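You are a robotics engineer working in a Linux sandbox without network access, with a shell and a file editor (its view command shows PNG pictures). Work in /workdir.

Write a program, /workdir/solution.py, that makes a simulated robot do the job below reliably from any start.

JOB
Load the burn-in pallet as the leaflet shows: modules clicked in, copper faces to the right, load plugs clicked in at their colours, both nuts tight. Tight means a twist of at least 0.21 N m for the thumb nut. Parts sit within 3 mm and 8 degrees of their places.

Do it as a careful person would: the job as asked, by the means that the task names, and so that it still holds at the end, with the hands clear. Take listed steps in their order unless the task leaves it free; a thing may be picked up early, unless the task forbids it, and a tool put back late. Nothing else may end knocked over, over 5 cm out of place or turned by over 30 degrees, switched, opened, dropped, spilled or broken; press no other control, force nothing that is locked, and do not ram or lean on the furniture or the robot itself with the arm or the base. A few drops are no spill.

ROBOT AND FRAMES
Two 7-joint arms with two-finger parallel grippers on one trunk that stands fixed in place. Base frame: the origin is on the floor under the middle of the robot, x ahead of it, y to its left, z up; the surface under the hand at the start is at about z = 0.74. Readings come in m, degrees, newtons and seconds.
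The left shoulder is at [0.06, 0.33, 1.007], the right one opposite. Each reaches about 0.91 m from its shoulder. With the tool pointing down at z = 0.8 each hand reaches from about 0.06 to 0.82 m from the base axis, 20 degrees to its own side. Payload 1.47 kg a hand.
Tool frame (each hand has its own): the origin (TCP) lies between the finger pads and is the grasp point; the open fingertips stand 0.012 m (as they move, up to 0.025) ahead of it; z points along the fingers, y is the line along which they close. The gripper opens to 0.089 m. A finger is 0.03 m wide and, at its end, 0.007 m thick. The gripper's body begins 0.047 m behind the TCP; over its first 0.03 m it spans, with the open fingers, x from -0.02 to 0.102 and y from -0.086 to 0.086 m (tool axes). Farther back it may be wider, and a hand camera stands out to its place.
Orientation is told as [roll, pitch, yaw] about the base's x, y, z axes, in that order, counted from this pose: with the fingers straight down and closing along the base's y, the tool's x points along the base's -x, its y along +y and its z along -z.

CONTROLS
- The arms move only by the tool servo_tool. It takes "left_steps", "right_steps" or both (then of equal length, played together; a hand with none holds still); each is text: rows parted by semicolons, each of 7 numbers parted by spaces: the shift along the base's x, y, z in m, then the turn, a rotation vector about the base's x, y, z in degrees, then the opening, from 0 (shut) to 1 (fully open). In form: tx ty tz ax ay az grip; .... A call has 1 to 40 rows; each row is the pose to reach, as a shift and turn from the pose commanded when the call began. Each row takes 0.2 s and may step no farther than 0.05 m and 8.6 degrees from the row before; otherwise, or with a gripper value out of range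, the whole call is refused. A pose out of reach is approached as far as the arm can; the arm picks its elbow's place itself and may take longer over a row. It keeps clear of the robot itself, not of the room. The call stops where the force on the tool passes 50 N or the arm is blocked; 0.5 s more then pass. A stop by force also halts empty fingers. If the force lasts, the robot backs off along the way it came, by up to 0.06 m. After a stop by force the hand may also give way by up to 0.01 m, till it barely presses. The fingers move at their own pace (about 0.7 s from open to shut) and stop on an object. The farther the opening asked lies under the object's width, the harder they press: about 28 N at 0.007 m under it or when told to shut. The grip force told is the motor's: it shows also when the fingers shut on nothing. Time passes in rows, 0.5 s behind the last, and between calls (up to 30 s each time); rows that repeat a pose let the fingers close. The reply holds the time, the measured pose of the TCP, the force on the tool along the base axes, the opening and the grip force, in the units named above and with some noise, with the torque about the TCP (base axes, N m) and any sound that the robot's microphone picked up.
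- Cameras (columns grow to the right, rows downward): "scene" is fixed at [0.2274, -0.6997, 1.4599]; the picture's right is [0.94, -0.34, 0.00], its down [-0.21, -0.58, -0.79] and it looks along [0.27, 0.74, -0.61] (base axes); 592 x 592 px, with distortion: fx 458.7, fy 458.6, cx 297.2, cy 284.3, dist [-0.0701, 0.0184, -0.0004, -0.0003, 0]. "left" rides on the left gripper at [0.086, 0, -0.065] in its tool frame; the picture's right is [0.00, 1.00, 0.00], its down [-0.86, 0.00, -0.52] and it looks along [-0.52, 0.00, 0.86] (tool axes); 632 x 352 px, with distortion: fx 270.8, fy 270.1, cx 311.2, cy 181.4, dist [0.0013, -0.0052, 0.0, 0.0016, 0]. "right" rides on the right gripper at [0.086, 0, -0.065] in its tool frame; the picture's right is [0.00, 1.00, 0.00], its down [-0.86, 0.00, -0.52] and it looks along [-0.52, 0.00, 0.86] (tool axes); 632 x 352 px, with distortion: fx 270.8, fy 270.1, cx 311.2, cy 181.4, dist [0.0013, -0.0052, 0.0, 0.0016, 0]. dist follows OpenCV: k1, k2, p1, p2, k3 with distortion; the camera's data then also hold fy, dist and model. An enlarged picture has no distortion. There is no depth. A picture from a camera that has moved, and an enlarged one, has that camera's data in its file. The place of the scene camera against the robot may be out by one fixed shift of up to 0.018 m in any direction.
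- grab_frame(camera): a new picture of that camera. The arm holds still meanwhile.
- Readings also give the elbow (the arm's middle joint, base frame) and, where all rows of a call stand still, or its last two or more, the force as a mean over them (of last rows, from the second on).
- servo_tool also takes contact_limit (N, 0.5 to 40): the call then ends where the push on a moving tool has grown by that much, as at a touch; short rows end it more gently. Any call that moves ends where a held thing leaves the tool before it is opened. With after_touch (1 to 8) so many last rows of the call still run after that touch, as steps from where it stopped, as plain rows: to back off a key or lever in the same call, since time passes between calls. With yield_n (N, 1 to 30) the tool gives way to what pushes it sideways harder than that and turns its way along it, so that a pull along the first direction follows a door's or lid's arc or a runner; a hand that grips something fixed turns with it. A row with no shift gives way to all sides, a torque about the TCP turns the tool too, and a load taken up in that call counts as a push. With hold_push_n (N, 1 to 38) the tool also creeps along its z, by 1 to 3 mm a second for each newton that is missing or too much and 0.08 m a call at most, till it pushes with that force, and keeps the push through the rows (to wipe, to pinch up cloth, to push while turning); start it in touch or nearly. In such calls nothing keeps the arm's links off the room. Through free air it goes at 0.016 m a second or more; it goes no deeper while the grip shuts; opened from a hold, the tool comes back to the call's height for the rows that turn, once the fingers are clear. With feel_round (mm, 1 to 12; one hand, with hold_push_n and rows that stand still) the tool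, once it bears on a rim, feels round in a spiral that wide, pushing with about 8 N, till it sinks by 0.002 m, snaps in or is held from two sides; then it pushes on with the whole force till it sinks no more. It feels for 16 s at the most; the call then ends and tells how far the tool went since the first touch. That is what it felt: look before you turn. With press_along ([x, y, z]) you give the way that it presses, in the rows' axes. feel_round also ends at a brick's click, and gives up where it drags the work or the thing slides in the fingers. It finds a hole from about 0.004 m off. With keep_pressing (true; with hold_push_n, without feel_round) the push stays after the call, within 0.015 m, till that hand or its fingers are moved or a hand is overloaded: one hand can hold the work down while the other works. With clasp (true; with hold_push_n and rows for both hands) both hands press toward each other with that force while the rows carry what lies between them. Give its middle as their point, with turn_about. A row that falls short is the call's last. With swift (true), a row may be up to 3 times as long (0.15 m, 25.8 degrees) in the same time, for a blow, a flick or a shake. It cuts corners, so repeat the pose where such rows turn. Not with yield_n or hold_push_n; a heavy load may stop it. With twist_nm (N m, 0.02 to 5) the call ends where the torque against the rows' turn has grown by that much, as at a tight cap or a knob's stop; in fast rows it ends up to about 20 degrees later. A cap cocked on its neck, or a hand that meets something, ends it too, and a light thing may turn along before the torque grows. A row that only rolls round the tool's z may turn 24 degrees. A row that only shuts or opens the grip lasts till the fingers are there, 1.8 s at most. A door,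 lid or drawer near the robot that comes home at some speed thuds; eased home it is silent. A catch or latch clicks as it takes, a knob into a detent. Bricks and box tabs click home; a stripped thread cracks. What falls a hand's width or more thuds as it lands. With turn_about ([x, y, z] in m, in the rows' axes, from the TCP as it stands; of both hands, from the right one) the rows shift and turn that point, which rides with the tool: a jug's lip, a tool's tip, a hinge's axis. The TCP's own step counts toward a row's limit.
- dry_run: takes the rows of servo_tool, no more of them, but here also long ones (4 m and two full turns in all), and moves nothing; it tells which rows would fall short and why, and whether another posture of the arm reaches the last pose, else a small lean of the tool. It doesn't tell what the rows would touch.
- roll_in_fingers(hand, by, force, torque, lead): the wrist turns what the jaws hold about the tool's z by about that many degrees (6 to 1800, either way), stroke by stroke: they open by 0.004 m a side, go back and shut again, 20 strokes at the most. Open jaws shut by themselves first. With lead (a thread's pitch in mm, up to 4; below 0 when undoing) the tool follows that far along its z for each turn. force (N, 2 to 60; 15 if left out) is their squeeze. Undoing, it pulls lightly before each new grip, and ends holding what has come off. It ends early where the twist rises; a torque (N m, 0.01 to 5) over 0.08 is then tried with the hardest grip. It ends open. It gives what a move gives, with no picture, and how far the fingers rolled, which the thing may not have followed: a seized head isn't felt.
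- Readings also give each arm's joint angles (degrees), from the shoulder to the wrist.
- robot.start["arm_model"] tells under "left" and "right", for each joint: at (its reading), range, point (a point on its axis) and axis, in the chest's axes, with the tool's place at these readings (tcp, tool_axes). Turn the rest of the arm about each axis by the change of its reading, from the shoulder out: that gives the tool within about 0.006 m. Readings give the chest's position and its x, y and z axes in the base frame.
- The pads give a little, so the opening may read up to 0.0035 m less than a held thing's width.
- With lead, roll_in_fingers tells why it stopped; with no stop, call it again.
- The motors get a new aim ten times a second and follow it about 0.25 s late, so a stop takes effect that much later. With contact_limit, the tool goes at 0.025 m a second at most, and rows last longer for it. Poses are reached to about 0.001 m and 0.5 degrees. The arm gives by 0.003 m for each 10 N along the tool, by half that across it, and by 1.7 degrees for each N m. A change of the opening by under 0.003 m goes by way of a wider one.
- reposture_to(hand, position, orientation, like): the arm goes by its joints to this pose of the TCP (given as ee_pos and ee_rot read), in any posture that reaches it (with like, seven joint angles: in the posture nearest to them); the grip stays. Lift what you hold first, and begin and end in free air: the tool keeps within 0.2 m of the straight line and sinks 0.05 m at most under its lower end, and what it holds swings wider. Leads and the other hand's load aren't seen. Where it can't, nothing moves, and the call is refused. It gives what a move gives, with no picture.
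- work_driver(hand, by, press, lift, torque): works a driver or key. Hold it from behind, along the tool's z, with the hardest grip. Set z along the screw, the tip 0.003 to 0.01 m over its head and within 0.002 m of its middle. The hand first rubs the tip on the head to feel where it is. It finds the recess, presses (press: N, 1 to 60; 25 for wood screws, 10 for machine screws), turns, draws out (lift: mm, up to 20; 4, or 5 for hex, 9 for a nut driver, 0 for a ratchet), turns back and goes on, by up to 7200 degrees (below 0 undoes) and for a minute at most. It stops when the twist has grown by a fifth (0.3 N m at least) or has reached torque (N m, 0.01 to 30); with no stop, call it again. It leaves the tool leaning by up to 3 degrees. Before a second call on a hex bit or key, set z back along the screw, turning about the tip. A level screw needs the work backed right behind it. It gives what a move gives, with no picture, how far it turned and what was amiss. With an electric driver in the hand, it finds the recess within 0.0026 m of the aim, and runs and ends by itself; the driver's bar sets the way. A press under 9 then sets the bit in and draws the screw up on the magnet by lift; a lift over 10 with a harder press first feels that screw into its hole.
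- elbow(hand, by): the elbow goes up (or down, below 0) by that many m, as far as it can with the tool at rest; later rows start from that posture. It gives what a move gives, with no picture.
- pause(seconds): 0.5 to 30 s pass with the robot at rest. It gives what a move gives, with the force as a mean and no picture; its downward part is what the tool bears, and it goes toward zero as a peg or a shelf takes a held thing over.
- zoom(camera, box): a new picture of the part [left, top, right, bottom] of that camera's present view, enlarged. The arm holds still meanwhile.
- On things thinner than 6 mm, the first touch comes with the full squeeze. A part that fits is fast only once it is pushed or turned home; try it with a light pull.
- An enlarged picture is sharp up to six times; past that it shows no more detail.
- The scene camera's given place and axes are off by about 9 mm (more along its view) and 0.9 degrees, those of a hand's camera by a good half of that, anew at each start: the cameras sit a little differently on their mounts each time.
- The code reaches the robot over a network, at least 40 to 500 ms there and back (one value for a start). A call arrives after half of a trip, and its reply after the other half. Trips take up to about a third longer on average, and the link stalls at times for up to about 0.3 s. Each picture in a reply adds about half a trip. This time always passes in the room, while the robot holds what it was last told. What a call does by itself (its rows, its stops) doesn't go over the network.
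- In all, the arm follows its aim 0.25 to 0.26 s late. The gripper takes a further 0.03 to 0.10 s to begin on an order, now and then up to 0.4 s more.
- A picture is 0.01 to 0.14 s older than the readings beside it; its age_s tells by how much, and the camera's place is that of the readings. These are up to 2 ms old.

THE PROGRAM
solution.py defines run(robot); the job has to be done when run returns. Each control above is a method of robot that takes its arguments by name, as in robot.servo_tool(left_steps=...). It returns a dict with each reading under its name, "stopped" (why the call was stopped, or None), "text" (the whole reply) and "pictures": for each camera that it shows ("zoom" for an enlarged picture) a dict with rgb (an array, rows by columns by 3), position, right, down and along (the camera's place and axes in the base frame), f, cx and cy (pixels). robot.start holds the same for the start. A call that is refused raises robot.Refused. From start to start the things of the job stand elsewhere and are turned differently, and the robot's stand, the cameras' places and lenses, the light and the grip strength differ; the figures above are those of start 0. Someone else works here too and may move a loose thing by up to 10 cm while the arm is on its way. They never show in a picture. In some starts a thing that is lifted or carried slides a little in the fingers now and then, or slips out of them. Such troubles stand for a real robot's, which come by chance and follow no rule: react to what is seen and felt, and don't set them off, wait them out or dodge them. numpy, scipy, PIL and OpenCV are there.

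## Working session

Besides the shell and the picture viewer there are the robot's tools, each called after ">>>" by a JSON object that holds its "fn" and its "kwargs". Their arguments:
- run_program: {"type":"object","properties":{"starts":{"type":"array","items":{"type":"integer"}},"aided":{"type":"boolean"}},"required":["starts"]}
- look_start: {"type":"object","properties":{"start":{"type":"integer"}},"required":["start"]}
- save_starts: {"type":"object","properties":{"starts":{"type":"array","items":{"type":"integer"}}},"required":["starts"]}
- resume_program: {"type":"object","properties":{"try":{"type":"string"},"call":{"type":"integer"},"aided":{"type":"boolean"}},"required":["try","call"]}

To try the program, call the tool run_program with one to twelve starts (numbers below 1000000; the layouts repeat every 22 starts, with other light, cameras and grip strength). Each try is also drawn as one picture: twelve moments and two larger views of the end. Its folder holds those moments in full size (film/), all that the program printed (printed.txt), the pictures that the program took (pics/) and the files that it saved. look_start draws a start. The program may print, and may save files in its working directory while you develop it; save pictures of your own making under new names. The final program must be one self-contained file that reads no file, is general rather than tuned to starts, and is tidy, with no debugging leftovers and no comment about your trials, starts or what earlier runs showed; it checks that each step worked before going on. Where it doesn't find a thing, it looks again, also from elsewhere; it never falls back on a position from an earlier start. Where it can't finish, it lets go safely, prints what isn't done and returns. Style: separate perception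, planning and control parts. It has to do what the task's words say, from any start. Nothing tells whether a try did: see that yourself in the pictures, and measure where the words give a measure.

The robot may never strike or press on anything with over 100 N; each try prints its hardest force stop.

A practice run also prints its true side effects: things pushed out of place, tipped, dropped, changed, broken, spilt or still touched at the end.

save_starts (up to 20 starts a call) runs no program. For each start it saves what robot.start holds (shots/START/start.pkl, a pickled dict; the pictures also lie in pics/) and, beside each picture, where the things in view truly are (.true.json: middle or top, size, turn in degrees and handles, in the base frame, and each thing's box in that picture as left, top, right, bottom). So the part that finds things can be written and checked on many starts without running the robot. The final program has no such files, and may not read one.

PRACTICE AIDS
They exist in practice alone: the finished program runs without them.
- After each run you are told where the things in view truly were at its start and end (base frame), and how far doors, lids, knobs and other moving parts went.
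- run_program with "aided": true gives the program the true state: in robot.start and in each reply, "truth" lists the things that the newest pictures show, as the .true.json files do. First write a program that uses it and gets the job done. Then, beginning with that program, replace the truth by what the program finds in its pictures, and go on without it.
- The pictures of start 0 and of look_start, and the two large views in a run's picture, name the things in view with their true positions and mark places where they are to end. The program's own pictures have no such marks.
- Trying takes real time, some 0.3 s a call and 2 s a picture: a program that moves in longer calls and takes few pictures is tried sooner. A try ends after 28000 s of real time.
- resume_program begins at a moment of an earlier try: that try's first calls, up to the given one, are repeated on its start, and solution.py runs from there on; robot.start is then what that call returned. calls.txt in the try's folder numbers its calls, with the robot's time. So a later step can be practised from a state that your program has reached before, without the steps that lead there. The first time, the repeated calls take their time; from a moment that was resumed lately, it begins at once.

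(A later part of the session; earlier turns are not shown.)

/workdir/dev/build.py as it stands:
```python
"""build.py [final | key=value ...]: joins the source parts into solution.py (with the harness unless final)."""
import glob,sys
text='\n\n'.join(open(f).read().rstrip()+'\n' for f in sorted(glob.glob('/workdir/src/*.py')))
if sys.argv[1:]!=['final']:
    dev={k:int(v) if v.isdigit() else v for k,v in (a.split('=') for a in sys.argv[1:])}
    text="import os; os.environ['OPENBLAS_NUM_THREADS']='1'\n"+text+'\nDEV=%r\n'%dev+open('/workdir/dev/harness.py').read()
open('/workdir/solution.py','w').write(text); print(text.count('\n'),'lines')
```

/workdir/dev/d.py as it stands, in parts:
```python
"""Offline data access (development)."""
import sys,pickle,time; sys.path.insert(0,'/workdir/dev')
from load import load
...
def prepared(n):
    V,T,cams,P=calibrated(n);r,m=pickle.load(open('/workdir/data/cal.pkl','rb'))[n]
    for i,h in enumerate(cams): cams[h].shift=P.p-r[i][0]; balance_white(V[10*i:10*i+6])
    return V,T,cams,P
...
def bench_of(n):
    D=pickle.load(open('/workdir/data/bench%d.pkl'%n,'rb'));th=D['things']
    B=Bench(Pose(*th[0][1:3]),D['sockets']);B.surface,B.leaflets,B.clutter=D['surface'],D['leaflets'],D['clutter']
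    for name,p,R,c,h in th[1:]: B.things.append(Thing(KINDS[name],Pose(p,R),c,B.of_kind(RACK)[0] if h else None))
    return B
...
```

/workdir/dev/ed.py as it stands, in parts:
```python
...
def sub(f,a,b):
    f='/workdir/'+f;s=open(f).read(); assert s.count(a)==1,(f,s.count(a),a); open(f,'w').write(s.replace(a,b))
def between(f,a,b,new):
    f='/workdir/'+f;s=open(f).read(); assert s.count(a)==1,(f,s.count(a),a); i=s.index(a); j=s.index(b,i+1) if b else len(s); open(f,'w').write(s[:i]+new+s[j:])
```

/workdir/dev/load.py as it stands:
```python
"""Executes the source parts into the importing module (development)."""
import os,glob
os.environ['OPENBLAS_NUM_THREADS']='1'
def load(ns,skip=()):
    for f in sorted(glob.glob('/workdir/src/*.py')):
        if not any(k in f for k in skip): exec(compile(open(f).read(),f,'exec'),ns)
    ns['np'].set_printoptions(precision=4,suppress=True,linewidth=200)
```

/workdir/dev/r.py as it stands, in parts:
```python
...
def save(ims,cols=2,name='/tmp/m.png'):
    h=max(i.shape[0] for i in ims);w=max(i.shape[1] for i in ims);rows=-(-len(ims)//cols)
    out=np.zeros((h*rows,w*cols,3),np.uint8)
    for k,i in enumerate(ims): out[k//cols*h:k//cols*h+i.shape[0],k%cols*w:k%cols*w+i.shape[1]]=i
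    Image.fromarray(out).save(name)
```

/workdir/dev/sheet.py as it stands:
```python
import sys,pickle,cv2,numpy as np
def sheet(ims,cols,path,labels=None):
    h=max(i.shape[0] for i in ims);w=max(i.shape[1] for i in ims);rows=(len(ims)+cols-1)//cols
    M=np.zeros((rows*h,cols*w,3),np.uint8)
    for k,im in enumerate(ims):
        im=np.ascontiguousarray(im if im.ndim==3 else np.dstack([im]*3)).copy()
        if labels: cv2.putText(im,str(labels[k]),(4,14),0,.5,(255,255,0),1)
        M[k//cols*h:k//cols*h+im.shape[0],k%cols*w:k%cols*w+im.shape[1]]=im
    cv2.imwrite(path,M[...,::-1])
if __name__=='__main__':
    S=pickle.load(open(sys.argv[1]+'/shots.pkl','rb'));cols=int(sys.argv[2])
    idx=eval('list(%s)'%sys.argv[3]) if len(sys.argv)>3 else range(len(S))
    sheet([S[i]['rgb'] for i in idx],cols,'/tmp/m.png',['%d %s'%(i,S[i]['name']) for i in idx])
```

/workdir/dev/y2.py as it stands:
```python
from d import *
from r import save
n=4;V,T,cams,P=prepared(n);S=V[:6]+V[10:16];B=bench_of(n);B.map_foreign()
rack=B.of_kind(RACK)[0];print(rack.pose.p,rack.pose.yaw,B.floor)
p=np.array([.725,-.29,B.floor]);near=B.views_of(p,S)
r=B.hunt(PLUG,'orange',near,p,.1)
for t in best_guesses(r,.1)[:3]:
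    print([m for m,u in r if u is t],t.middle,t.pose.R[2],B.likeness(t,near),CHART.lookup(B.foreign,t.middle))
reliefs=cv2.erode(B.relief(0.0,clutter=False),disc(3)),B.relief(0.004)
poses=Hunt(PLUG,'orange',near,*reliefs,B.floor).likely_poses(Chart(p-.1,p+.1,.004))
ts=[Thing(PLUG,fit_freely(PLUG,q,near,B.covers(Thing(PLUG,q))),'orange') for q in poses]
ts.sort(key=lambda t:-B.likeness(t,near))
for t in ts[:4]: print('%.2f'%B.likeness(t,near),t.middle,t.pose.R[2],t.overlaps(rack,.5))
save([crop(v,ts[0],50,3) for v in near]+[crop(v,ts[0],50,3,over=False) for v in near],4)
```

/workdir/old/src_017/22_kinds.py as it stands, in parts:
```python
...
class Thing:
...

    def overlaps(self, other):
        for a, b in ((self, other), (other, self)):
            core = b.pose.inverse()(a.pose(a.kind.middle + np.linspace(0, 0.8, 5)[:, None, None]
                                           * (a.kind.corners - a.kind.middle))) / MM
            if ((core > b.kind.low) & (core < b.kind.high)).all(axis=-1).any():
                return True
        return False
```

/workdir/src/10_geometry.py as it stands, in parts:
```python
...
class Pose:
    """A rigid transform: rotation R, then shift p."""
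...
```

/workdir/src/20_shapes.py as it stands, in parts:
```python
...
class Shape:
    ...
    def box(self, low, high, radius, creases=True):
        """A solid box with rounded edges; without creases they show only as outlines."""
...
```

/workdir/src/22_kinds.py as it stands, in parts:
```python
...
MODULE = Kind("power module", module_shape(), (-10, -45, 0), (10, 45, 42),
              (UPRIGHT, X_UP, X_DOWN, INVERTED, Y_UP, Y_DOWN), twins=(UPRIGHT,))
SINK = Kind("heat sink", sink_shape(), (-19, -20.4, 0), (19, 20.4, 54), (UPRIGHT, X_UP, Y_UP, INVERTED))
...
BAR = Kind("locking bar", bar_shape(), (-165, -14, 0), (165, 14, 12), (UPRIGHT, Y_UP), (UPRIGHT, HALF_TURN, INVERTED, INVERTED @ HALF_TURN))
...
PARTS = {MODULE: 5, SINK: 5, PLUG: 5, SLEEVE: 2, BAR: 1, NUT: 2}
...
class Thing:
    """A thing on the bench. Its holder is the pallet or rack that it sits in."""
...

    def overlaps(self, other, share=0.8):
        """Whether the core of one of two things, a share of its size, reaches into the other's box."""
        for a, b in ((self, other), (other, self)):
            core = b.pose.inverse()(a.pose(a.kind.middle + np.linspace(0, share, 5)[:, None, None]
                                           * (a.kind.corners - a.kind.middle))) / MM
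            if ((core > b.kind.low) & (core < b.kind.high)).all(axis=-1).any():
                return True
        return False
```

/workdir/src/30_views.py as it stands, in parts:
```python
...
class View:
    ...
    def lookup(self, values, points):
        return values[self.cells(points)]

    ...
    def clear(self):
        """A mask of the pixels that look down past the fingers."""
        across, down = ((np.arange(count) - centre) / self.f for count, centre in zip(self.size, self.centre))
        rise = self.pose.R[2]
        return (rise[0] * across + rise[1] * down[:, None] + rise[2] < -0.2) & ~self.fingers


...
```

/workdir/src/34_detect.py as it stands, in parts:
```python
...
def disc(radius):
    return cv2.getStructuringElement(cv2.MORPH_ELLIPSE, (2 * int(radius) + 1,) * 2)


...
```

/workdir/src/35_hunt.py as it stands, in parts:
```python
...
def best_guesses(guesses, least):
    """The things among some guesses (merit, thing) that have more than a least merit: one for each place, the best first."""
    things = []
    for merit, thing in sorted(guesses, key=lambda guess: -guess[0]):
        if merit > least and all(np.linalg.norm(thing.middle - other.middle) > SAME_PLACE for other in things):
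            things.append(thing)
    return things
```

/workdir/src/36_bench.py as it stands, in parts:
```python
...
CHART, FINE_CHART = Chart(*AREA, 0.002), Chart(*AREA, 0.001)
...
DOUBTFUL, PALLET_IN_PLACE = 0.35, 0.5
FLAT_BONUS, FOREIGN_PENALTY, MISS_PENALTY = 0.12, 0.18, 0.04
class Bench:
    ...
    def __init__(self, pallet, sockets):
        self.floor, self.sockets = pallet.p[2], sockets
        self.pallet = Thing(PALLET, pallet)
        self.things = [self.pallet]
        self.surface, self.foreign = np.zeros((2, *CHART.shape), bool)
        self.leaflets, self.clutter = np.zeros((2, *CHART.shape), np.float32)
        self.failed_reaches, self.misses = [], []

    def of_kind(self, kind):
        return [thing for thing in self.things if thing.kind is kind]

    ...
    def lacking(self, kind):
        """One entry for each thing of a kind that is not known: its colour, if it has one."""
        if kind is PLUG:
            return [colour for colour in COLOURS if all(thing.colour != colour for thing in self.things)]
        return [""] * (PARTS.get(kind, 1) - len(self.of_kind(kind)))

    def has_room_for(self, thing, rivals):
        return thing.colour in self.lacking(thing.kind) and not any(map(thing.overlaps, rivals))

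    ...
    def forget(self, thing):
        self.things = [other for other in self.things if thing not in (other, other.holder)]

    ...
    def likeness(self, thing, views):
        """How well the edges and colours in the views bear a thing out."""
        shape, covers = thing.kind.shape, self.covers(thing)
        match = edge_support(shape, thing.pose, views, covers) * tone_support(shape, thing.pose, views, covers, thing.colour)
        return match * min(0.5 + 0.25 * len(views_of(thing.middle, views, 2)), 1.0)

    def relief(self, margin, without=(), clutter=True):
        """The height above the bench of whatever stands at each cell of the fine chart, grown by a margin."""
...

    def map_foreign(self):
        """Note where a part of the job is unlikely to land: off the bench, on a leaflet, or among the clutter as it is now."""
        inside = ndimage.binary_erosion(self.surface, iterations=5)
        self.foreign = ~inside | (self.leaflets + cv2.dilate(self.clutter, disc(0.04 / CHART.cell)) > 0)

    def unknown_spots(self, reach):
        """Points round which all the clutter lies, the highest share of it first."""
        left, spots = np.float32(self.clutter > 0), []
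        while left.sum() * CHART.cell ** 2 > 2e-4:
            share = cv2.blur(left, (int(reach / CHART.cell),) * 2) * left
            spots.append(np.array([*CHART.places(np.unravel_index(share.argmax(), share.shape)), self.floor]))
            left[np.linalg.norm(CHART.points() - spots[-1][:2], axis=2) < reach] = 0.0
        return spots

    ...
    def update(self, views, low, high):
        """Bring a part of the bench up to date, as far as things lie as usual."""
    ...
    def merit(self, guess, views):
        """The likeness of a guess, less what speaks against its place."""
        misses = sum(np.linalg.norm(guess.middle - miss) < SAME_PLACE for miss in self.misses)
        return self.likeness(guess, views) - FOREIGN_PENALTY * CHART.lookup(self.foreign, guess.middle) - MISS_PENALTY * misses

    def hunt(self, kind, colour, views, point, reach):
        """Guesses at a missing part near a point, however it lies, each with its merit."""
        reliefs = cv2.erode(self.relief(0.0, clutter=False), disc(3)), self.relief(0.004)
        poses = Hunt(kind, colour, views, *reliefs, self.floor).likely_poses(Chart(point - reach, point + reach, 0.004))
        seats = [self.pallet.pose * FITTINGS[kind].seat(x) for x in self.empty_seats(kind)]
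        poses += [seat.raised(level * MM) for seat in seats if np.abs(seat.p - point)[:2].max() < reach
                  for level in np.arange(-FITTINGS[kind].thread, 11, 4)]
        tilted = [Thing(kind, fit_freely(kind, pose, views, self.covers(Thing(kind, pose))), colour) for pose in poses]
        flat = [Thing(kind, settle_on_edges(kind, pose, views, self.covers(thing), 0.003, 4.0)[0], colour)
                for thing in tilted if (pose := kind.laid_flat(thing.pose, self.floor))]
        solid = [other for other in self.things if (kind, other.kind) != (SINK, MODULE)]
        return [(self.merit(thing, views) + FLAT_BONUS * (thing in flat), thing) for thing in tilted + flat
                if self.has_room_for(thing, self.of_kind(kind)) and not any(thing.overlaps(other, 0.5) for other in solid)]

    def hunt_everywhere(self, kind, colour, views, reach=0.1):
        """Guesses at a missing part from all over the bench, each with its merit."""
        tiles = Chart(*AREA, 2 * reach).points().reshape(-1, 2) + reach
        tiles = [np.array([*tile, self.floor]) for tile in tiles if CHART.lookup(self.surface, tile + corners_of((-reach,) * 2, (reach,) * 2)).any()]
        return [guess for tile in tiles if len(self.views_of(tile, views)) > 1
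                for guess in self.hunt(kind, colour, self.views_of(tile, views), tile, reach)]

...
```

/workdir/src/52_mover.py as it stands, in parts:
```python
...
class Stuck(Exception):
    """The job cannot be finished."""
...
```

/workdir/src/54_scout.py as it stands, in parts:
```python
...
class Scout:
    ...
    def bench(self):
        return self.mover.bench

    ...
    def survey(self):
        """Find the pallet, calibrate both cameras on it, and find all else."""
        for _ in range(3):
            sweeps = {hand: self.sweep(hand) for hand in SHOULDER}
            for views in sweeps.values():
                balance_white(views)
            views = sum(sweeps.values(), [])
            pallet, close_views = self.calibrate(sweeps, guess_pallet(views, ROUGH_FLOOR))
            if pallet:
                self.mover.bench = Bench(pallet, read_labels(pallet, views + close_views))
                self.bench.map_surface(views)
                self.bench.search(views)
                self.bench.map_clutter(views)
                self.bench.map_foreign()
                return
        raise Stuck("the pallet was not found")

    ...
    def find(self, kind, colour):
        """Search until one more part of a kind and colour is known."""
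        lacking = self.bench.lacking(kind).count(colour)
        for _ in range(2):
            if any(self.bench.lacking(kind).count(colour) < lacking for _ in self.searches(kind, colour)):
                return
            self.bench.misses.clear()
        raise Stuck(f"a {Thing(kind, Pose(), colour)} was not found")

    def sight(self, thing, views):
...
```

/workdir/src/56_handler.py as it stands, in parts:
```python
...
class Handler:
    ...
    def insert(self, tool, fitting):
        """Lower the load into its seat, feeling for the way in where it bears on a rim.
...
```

View /tmp/m.png

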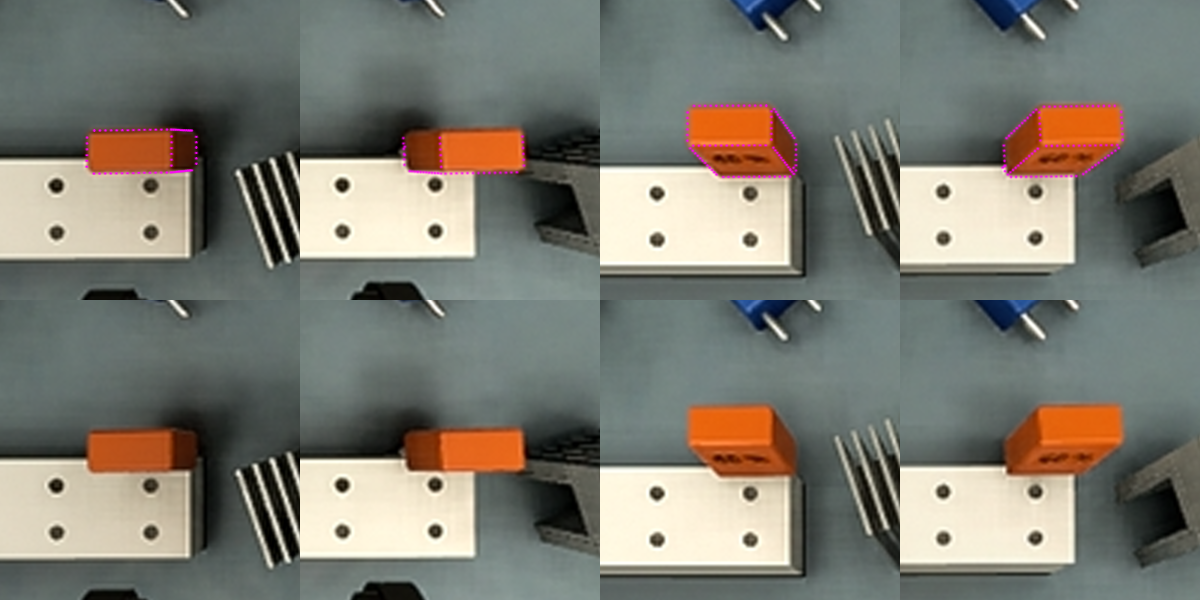

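```bash
cd /workdir; cat > /tmp/e.py <<'EOF'
import sys; sys.path.insert(0,'/workdir/dev')
from ed import *
sub('src/22_kinds.py','''    def overlaps(self, other, share=0.8):
        """Whether the core of one of two things, a share of its size, reaches into the other's box."""
''','''    def overlaps(self, other):
        """Whether the core of one of two things reaches into the other's box."""
''')
sub('src/22_kinds.py','np.linspace(0, share, 5)','np.linspace(0, 0.8, 5)')
sub('src/36_bench.py','''        solid = [other for other in self.things if (kind, other.kind) != (SINK, MODULE)]
        return [(self.merit(thing, views) + FLAT_BONUS * (thing in flat), thing) for thing in tilted + flat
                if self.has_room_for(thing, self.of_kind(kind)) and not any(thing.overlaps(other, 0.5) for other in solid)]
''','''        return [(self.merit(thing, views) + FLAT_BONUS * (thing in flat), thing)
                for thing in tilted + flat if self.has_room_for(thing, self.of_kind(kind))]
''')
sub('src/36_bench.py','''        self.surface, self.foreign = np.zeros((2, *CHART.shape), bool)
''','''        self.surface, self.foreign = np.zeros(CHART.shape, bool), {}
''')
between('src/36_bench.py','    def map_foreign(self):','    def unknown_spots','''    def map_foreign(self, kinds):
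        """Note where parts are unlikely to turn up: off the bench, on a leaflet or, unless one is missing now, among the clutter."""
        outside = ~ndimage.binary_erosion(self.surface, iterations=5) | (self.leaflets > 0)
        cluttered = cv2.dilate(self.clutter, disc(0.04 / CHART.cell)) > 0
        self.foreign.update({kind: outside if self.lacking(kind) else outside | cluttered for kind in kinds})

''')
sub('src/36_bench.py','''        return self.likeness(guess, views) - FOREIGN_PENALTY * CHART.lookup(self.foreign, guess.middle) - MISS_PENALTY * misses
''','''        is_foreign = CHART.lookup(self.foreign[guess.kind], guess.middle)
        return self.likeness(guess, views) - FOREIGN_PENALTY * is_foreign - MISS_PENALTY * misses
''')
sub('src/54_scout.py','self.bench.map_foreign()','self.bench.map_foreign(PARTS)')
sub('src/54_scout.py','''        """Search until one more part of a kind and colour is known."""''','''        """Search until one more part of a kind and colour is known; the second time with less caution."""''')
sub('src/54_scout.py','''            self.bench.misses.clear()
        raise Stuck(f"a {Thing(kind, Pose(), colour)} was not found")''','''            self.bench.misses.clear()
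            self.bench.map_foreign([kind])
        raise Stuck(f"the missing {Thing(kind, Pose(), colour)} was not found")''')
EOF
python3 /tmp/e.py; cd dev; export OMP_NUM_THREADS=1; sed -i 's/B.map_foreign()/B.map_foreign(PARTS)/' y2.py x1.py w7.py; python3 y2.py | head -3; cat > y3.py <<'EOF'
from d import *
from r import save
ims=[]
for n in range(20):
    B=bench_of(n);B.map_foreign(PARTS);B.forget(B.of_kind(BAR)[0]);full=B.foreign[MODULE];B.map_foreign([BAR]);out=B.foreign[BAR]
    im=np.zeros((*CHART.shape,3),np.uint8);im[full]=(90,40,40);im[out]=(40,40,120);im[B.clutter>0]=(255,80,80);im[B.relief(0,clutter=False)[::2,::2]*(B.leaflets==0)>0]=(200,255,200)
    im=cv2.resize(im[::-1,::-1],None,fx=.4,fy=.4,interpolation=cv2.INTER_AREA).copy();cv2.putText(im,str(n),(3,14),0,.5,(255,255,0),1);ims.append(np.pad(im,((2,2),(2,2),(0,0)),constant_values=255))
    print(n,[(str(t),(t.middle*1e3).round()) for t in B.things if CHART.lookup(out,t.middle)])
save(ims,4)
EOF
python3 y3.py | grep -v "\[\]"
```

```text
[ 0.6983 -0.2142  0.7396] 0.11642673423047421 0.7395645548763217Traceback (most recent call last):
  File "/workdir/dev/y2.py", line 8, in <module>
    print([m for m,u in r if u is t],t.middle,t.pose.R[2],B.likeness(t,near),CHART.lookup(B.foreign,t.middle))
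                                                                             ~~~~~~~~~~~~^^^^^^^^^^^^^^^^^^^^
  File "/workdir/src/34_detect.py", line 23, in lookup
    return values[rows, columns]
           ~~~~~~^^^^^^^^^^^^^^^
KeyError: (np.int32(286), np.int32(228))
```

View /tmp/m.png

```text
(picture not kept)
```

```bash
cd /workdir; cat > dev/ends.py <<'EOF'
"""Enlarged end views of tries."""
import sys,glob,numpy as np,cv2
from PIL import Image
ims=[]
for d in sys.argv[1:]:
    fs=sorted(glob.glob(d+'/film/*scene*.png')) or sorted(glob.glob(d+'/film/*.png'))
    im=np.array(Image.open(fs[-1]).convert('RGB')) if fs else np.array(Image.open(d+'/film.png').convert('RGB'))[400:600,1020:1220]
    h=cv2.cvtColor(im,cv2.COLOR_RGB2HSV);m=np.uint8((h[...,0]>55)&(h[...,0]<85)&(h[...,1]>130)&(h[...,2]>30));k=im.shape[0]//40
    n,l,st,c=cv2.connectedComponentsWithStats(cv2.dilate(m,np.ones((k,k))));u,v=c[1+st[1:,4].argmax()];s=int(im.shape[0]*.4)
    im=cv2.resize(cv2.getRectSubPix(im,(s,s),(float(u),float(v-s*.05))),(520,520),interpolation=cv2.INTER_CUBIC);cv2.putText(im,d.split('/')[-1],(4,16),0,.6,(255,255,0),2);ims.append(im)
ims+=[ims[0]*0]*(-len(ims)%3)
Image.fromarray(np.vstack([np.hstack(ims[i:i+3]) for i in range(0,len(ims),3)])).save('/tmp/ends.png')
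EOF
python3 dev/ends.py runs/023_start*
```

```text
(no output)
```

View /tmp/ends.png

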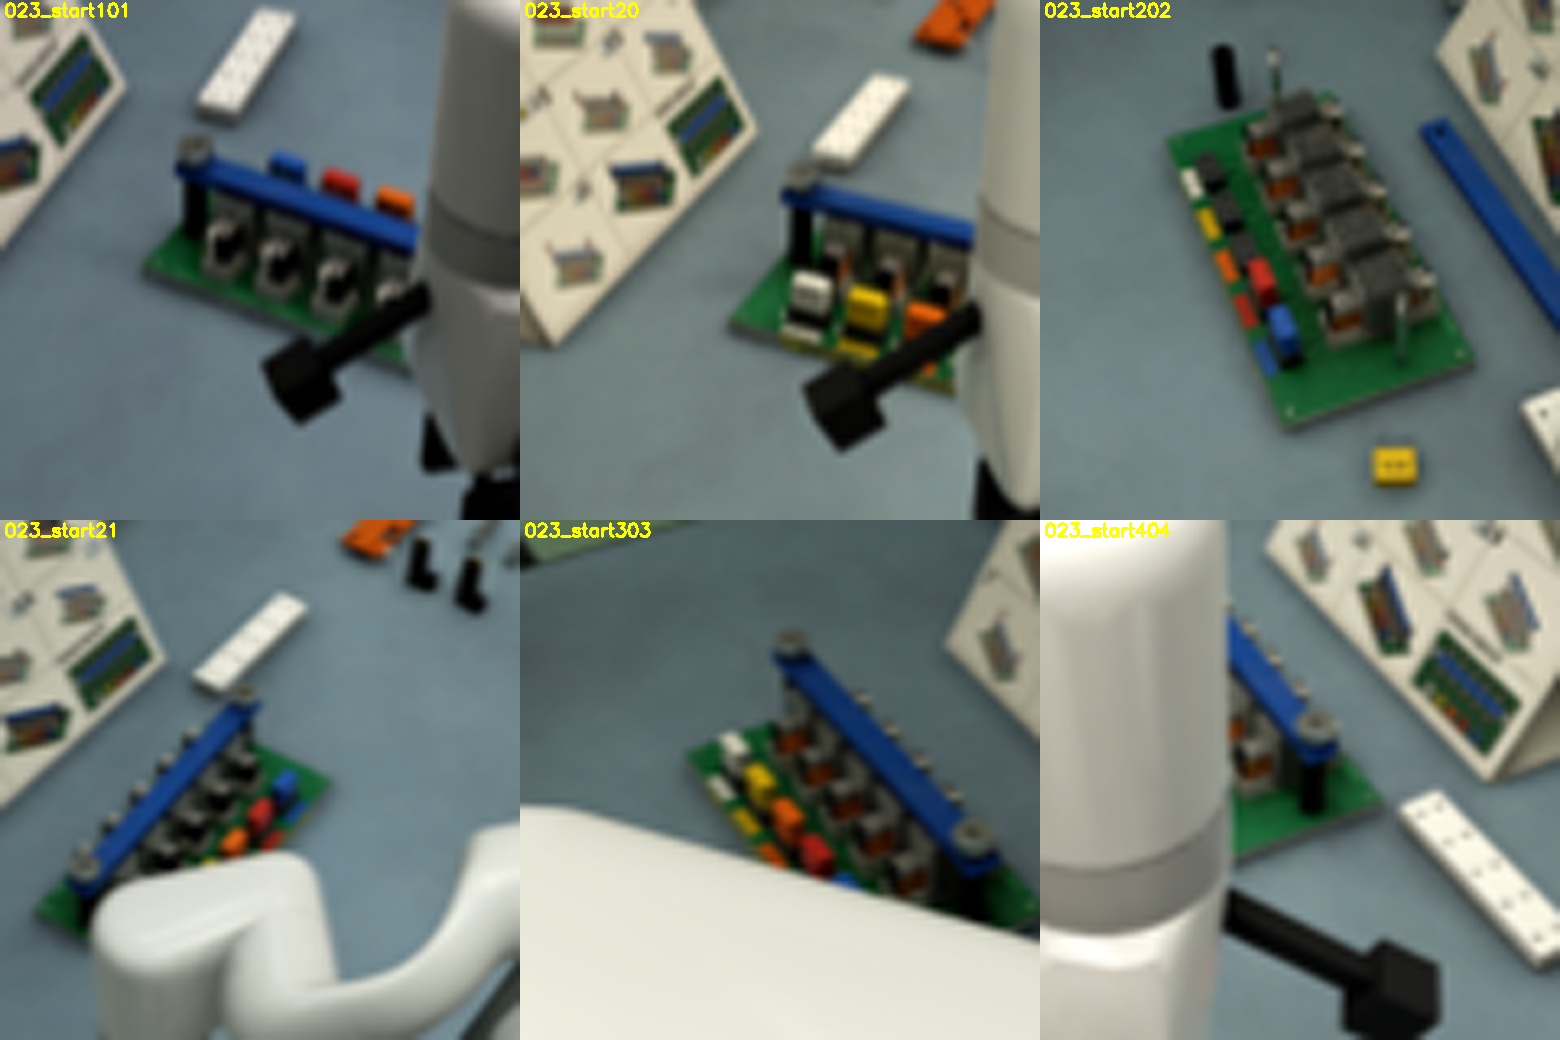

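```bash
cd /workdir/dev; export OMP_NUM_THREADS=1; cat > y4.py <<'EOF'
from d import *
for n in eval(sys.argv[1]):
    V,T,cams,P=prepared(n);S=V[:6]+V[10:16];B=bench_of(n);B.map_foreign(PARTS)
    for kind in PARTS:
        for c in set(B.lacking(kind)):
            r=B.hunt_everywhere(kind,c,S)
            print(n,kind.name,c,['%.2f %s'%(m,(t.middle*1e3).round()) for t in best_guesses(r,DOUBTFUL)[:5] for m,u in r if u is t],flush=True)
EOF
(timeout 500 python3 y4.py "0,13,14" > /tmp/a.txt 2>&1 &); timeout 500 python3 y4.py "4,18,5"; sleep 45; cat /tmp/a.txt; cd ..; cp -r src old/src_024; python3 dev/build.py final
```

```text
4 load plug orange ['0.80 [ 722. -293.  767.]', '0.52 [ 678. -605.  758.]', '0.52 [ 707. -594.  760.]', '0.51 [509. 111. 767.]', '0.44 [ 670. -471.  761.]']
18 power module  ['0.58 [ 199. -152.  761.]', '0.56 [ 207. -197.  769.]', '0.55 [206. 143. 768.]', '0.52 [199. -54. 761.]', '0.52 [ 850. -453.  914.]']
5 thumb nut  ['0.94 [ 542. -412.  748.]', '0.64 [ 763. -348.  763.]', '0.61 [ 757. -313.  807.]', '0.58 [675. 222. 791.]', '0.56 [543. 289. 794.]']
0 load plug orange ['0.81 [ 876. -143.  748.]', '0.56 [ 704. -545.  765.]', '0.48 [ 676. -417.  755.]', '0.47 [526. 126. 770.]', '0.38 [ 705. -480.  761.]']
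13 heat sink  ['0.68 [ 192. -429.  768.]', '0.61 [ 610. -716.  772.]', '0.52 [444. 444. 809.]', '0.50 [201. 494. 774.]', '0.48 [ 199. -224.  772.]']
14 thumb nut  ['0.89 [724. 211. 748.]', '0.70 [ 483. -142.  783.]', '0.65 [ 518. -668.  754.]', '0.62 [ 748. -222.  805.]', '0.61 [ 500. -455.  809.]']
2863 lines
```

>>> {"fn": "run_program", "kwargs": {"starts": [1104,2200,3318,4405,5514,6606]}}

```text
start 1104: the program ran to its end; ended at 1536 s after 555 calls; force stops 0; side effects: none; picture: runs/024_start1104/film.png
truly, at the start (base frame, m): burn-in pallet middle [0.585, 0.105, 0.793], turned -91.0 degrees; locking bar middle [0.756, 0.033, 0.746], turned -88.0 degrees; heat sink middle [0.444, -0.356, 0.767], turned 65.0 degrees; heat sink middle [0.421, 0.163, 0.767], turned -146.0 degrees; heat sink middle [0.543, -0.23, 0.767], turned 20.0 degrees; heat sink middle [0.705, -0.36, 0.767], turned -161.0 degrees; heat sink middle [0.798, -0.194, 0.767], turned 54.0 degrees; long sleeve middle [0.642, 0.485, 0.773], turned 104.0 degrees; long sleeve middle [0.58, 0.312, 0.773], turned 175.0 degrees; power module middle [0.422, 0.271, 0.761], turned -122.0 degrees; power module middle [0.427, 0.391, 0.761], turned 110.0 degrees; power module middle [0.552, 0.469, 0.761], turned -130.0 degrees; power module middle [0.71, 0.286, 0.761], turned -6.0 degrees; power module middle [0.651, 0.419, 0.761], turned -51.0 degrees; white load plug middle [0.698, -0.177, 0.768], turned 0.0 degrees; yellow load plug middle [0.567, -0.123, 0.748], turned -22.0 degrees
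truly, at the end (base frame, m): burn-in pallet middle [0.585, 0.106, 0.793], turned -91.0 degrees; locking bar middle [0.609, 0.106, 0.826], turned -91.0 degrees; heat sink middle [0.609, 0.052, 0.793], turned 89.0 degrees; heat sink middle [0.612, 0.209, 0.793], turned 89.0 degrees; heat sink middle [0.611, 0.104, 0.793], turned 89.0 degrees; heat sink middle [0.612, 0.157, 0.793], turned -91.0 degrees; heat sink middle [0.607, 0.0, 0.793], turned 88.0 degrees; long sleeve middle [0.613, 0.255, 0.787], turned 102.0 degrees; long sleeve middle [0.606, -0.045, 0.787], turned 102.0 degrees; power module middle [0.61, 0.105, 0.779], turned -91.0 degrees; power module middle [0.612, 0.208, 0.779], turned -91.0 degrees; power module middle [0.608, 0.053, 0.779], turned -92.0 degrees; power module middle [0.611, 0.156, 0.779], turned -91.0 degrees; power module middle [0.607, 0.0, 0.779], turned -91.0 degrees; white load plug middle [0.529, 0.211, 0.777], turned 88.0 degrees; yellow load plug middle [0.528, 0.159, 0.777], turned 89.0 degrees
Trouble: the heat sink is not in its seat.
Trouble: the heat sink is not where it was.
Trouble: the sleeve slipped out of the fingers.
Trouble: the thumb nut slipped out of the fingers.
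The pallet is loaded.

start 2200: the simulator could not run this start; take another

start 3318: the program ran to its end; ended at 1217 s after 412 calls; force stops 0; side effects: none; picture: runs/024_start3318/film.png
truly, at the start (base frame, m): burn-in pallet middle [0.565, 0.142, 0.793], turned -92.0 degrees; locking bar middle [0.73, 0.184, 0.746], turned -99.0 degrees; heat sink middle [0.435, -0.294, 0.767], turned 127.0 degrees; heat sink middle [0.427, 0.13, 0.767], turned -162.0 degrees; heat sink middle [0.486, -0.208, 0.767], turned -73.0 degrees; heat sink middle [0.468, -0.107, 0.767], turned -119.0 degrees; heat sink middle [0.679, -0.287, 0.767], turned 165.0 degrees; long sleeve middle [0.365, 0.277, 0.773], turned 170.0 degrees; long sleeve middle [0.739, 0.544, 0.773], turned -11.0 degrees; power module middle [0.511, 0.451, 0.761], turned 10.0 degrees; power module middle [0.314, 0.348, 0.761], turned -39.0 degrees; power module middle [0.495, 0.606, 0.761], turned 53.0 degrees; power module middle [0.59, 0.375, 0.761], turned -91.0 degrees; power module middle [0.607, 0.458, 0.761], turned -115.0 degrees; white load plug middle [0.648, -0.15, 0.748], turned -77.0 degrees; yellow load plug middle [0.698, -0.153, 0.768], turned 0.0 degrees
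truly, at the end (base frame, m): burn-in pallet middle [0.565, 0.142, 0.793], turned -93.0 degrees; locking bar middle [0.59, 0.141, 0.826], turned -93.0 degrees; heat sink middle [0.586, 0.037, 0.793], turned -92.0 degrees; heat sink middle [0.593, 0.192, 0.793], turned 88.0 degrees; heat sink middle [0.59, 0.14, 0.793], turned -93.0 degrees; heat sink middle [0.596, 0.245, 0.793], turned -93.0 degrees; heat sink middle [0.589, 0.089, 0.793], turned -92.0 degrees; long sleeve middle [0.583, -0.009, 0.787], turned 167.0 degrees; long sleeve middle [0.597, 0.29, 0.787], turned -118.0 degrees; power module middle [0.59, 0.14, 0.779], turned -93.0 degrees; power module middle [0.595, 0.245, 0.779], turned -93.0 degrees; power module middle [0.592, 0.192, 0.779], turned -93.0 degrees; power module middle [0.585, 0.036, 0.779], turned -93.0 degrees; power module middle [0.588, 0.088, 0.779], turned -93.0 degrees; white load plug middle [0.512, 0.248, 0.777], turned -93.0 degrees; yellow load plug middle [0.509, 0.196, 0.777], turned 88.0 degrees
The pallet is loaded.

start 4405: the program ran to its end; ended at 1123 s after 460 calls; force stops 0; side effects: none; picture: runs/024_start4405/film.png
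truly, at the start (base frame, m): burn-in pallet middle [0.596, -0.015, 0.793], turned -91.0 degrees; locking bar middle [0.739, -0.015, 0.746], turned -83.0 degrees; heat sink middle [0.452, -0.161, 0.767], turned -9.0 degrees; heat sink middle [0.48, -0.382, 0.767], turned 168.0 degrees; heat sink middle [0.665, -0.452, 0.767], turned -90.0 degrees; heat sink middle [0.768, -0.321, 0.767], turned 160.0 degrees; heat sink middle [0.384, -0.252, 0.767], turned 100.0 degrees; long sleeve middle [0.428, 0.261, 0.773], turned -133.0 degrees; long sleeve middle [0.775, 0.288, 0.773], turned -116.0 degrees; power module middle [0.441, 0.143, 0.761], turned -118.0 degrees; power module middle [0.553, 0.282, 0.761], turned -114.0 degrees; power module middle [0.528, 0.368, 0.761], turned -53.0 degrees; power module middle [0.649, 0.225, 0.761], turned -93.0 degrees; power module middle [0.738, 0.349, 0.761], turned 103.0 degrees; white load plug middle [0.547, -0.235, 0.748], turned -2.0 degrees; yellow load plug middle [0.656, -0.351, 0.748], turned -177.0 degrees
truly, at the end (base frame, m): burn-in pallet middle [0.596, -0.015, 0.793], turned -91.0 degrees; locking bar middle [0.739, -0.015, 0.746], turned -83.0 degrees; heat sink middle [0.452, -0.161, 0.767], turned -9.0 degrees; heat sink middle [0.48, -0.382, 0.767], turned 168.0 degrees; heat sink middle [0.665, -0.452, 0.767], turned -90.0 degrees; heat sink middle [0.768, -0.321, 0.767], turned 160.0 degrees; heat sink middle [0.384, -0.252, 0.767], turned 100.0 degrees; long sleeve middle [0.428, 0.261, 0.773], turned -133.0 degrees; long sleeve middle [0.775, 0.288, 0.773], turned -116.0 degrees; power module middle [0.624, -0.083, 0.784], turned 46.0 degrees; power module middle [0.42, -0.001, 0.761], turned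 0.0 degrees; power module middle [0.528, 0.368, 0.761], turned -53.0 degrees; power module middle [0.619, -0.12, 0.779], turned -91.0 degrees; power module middle [0.738, 0.349, 0.761], turned 103.0 degrees; white load plug middle [0.547, -0.235, 0.748], turned -2.0 degrees; yellow load plug middle [0.656, -0.351, 0.748], turned -177.0 degrees
Trouble: the power module slipped out of the fingers.
Stopped: a power module cannot be brought to its seat.
Not done: 4 x power module, 5 x heat sink, 5 x load plug, 2 x sleeve, 1 x locking bar, 2 x thumb nut, tightening the nuts.

start 5514: the program ran to its end; ended at 1285 s after 433 calls; force stops 0; side effects: none; picture: runs/024_start5514/film.png
truly, at the start (base frame, m): burn-in pallet middle [0.542, -0.038, 0.793], turned -91.0 degrees; locking bar middle [0.748, -0.016, 0.746], turned -91.0 degrees; heat sink middle [0.343, -0.347, 0.767], turned -65.0 degrees; heat sink middle [0.523, -0.346, 0.767], turned 112.0 degrees; heat sink middle [0.599, -0.268, 0.767], turned -28.0 degrees; heat sink middle [0.506, -0.461, 0.767], turned 103.0 degrees; heat sink middle [0.759, -0.223, 0.767], turned 82.0 degrees; long sleeve middle [0.768, 0.375, 0.773], turned -102.0 degrees; long sleeve middle [0.746, 0.329, 0.773], turned -133.0 degrees; power module middle [0.426, 0.19, 0.761], turned 128.0 degrees; power module middle [0.51, 0.39, 0.761], turned -6.0 degrees; power module middle [0.583, 0.312, 0.761], turned -86.0 degrees; power module middle [0.572, 0.197, 0.761], turned -75.0 degrees; power module middle [0.667, 0.271, 0.761], turned -91.0 degrees; white load plug middle [0.669, -0.251, 0.768], turned 5.0 degrees; yellow load plug middle [0.651, -0.429, 0.748], turned 129.0 degrees
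truly, at the end (base frame, m): burn-in pallet middle [0.542, -0.038, 0.793], turned -91.0 degrees; locking bar middle [0.567, -0.038, 0.826], turned -91.0 degrees; heat sink middle [0.566, -0.09, 0.793], turned 89.0 degrees; heat sink middle [0.568, 0.014, 0.793], turned -91.0 degrees; heat sink middle [0.569, 0.066, 0.793], turned 89.0 degrees; heat sink middle [0.567, -0.038, 0.793], turned -90.0 degrees; heat sink middle [0.565, -0.142, 0.793], turned 89.0 degrees; long sleeve middle [0.568, 0.113, 0.787], turned 166.0 degrees; long sleeve middle [0.564, -0.188, 0.787], turned 151.0 degrees; power module middle [0.568, 0.066, 0.779], turned -91.0 degrees; power module middle [0.567, 0.014, 0.779], turned -91.0 degrees; power module middle [0.567, -0.038, 0.779], turned -91.0 degrees; power module middle [0.566, -0.09, 0.779], turned -91.0 degrees; power module middle [0.565, -0.142, 0.779], turned -91.0 degrees; white load plug middle [0.485, 0.067, 0.777], turned 89.0 degrees; yellow load plug middle [0.484, 0.015, 0.777], turned 89.0 degrees
Trouble: the thumb nut is not where it was.
The pallet is loaded.

start 6606: the program ran to its end; ended at 1305 s after 438 calls; force stops 0; side effects: none; picture: runs/024_start6606/film.png
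truly, at the start (base frame, m): burn-in pallet middle [0.583, -0.02, 0.793], turned -90.0 degrees; locking bar middle [0.734, 0.003, 0.746], turned -92.0 degrees; heat sink middle [0.406, 0.018, 0.767], turned 20.0 degrees; heat sink middle [0.363, -0.324, 0.767], turned -74.0 degrees; heat sink middle [0.34, -0.088, 0.767], turned -153.0 degrees; heat sink middle [0.442, -0.135, 0.767], turned -15.0 degrees; heat sink middle [0.785, -0.343, 0.767], turned -144.0 degrees; long sleeve middle [0.633, 0.439, 0.773], turned -142.0 degrees; long sleeve middle [0.446, 0.343, 0.773], turned 0.0 degrees; power module middle [0.439, 0.174, 0.761], turned 138.0 degrees; power module middle [0.569, 0.294, 0.761], turned -165.0 degrees; power module middle [0.354, 0.249, 0.761], turned -167.0 degrees; power module middle [0.553, 0.198, 0.761], turned -83.0 degrees; power module middle [0.682, 0.251, 0.761], turned -61.0 degrees; white load plug middle [0.705, -0.283, 0.768], turned -2.0 degrees; yellow load plug middle [0.478, -0.395, 0.748], turned -177.0 degrees
truly, at the end (base frame, m): burn-in pallet middle [0.583, -0.02, 0.793], turned -90.0 degrees; locking bar middle [0.607, -0.019, 0.826], turned -90.0 degrees; heat sink middle [0.608, 0.032, 0.793], turned -90.0 degrees; heat sink middle [0.608, -0.072, 0.793], turned 90.0 degrees; heat sink middle [0.608, -0.02, 0.793], turned 90.0 degrees; heat sink middle [0.608, 0.084, 0.793], turned -90.0 degrees; heat sink middle [0.608, -0.124, 0.793], turned -90.0 degrees; long sleeve middle [0.608, 0.131, 0.787], turned 174.0 degrees; long sleeve middle [0.608, -0.17, 0.787], turned 1.0 degrees; power module middle [0.608, 0.084, 0.779], turned -90.0 degrees; power module middle [0.608, 0.032, 0.779], turned -90.0 degrees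; power module middle [0.608, -0.071, 0.779], turned -90.0 degrees; power module middle [0.608, -0.123, 0.779], turned -90.0 degrees; power module middle [0.608, -0.02, 0.779], turned -90.0 degrees; white load plug middle [0.525, 0.084, 0.777], turned 90.0 degrees; yellow load plug middle [0.525, 0.032, 0.777], turned 90.0 degrees
Trouble: the red load plug is not where it was.
The pallet is loaded.
```

```bash
cd /workdir; ls; ls runs | tail -20; wc -l src/*; cat runs/024_start4405/printed.txt; ls runs/024_start4405 runs/024_start4405/film; ls runs/024_start4405/pics | wc -l
```

```text
data
dev
old
pics
runs
shots
solution.py
src
start0
021_start3
021_start5
021_start7
022_start11
022_start14
022_start17
022_start2
022_start3
022_start8
023_start101
023_start20
023_start202
023_start21
023_start303
023_start404
024_start1104
024_start3318
024_start4405
024_start5514
024_start6606
    17 src/00_header.py
   117 src/10_geometry.py
   107 src/20_shapes.py
   159 src/21_things.py
    92 src/22_kinds.py
    33 src/23_fittings.py
   168 src/30_views.py
   125 src/32_fit.py
   205 src/34_detect.py
   133 src/35_hunt.py
   252 src/36_bench.py
    57 src/38_held.py
   109 src/40_kinematics.py
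   120 src/42_grasps.py
   301 src/44_plans.py
    78 src/46_routes.py
   163 src/50_arm.py
   115 src/52_mover.py
   124 src/54_scout.py
   251 src/56_handler.py
    97 src/58_job.py
  2823 total
Trouble: the power module slipped out of the fingers.
Stopped: a power module cannot be brought to its seat.
Not done: 4 x power module, 5 x heat sink, 5 x load plug, 2 x sleeve, 1 x locking bar, 2 x thumb nut, tightening the nuts.
runs/024_start4405:
calls.txt
film
film.png
pics
printed.txt
solution.py

runs/024_start4405/film:
00_0s.png
01_40s.png
02_71s.png
03_127s.png
04_189s.png
05_250s.png
06_356s.png
07_454s.png
08_643s.png
09_895s.png
10_995s.png
11_1123s.png
238
```

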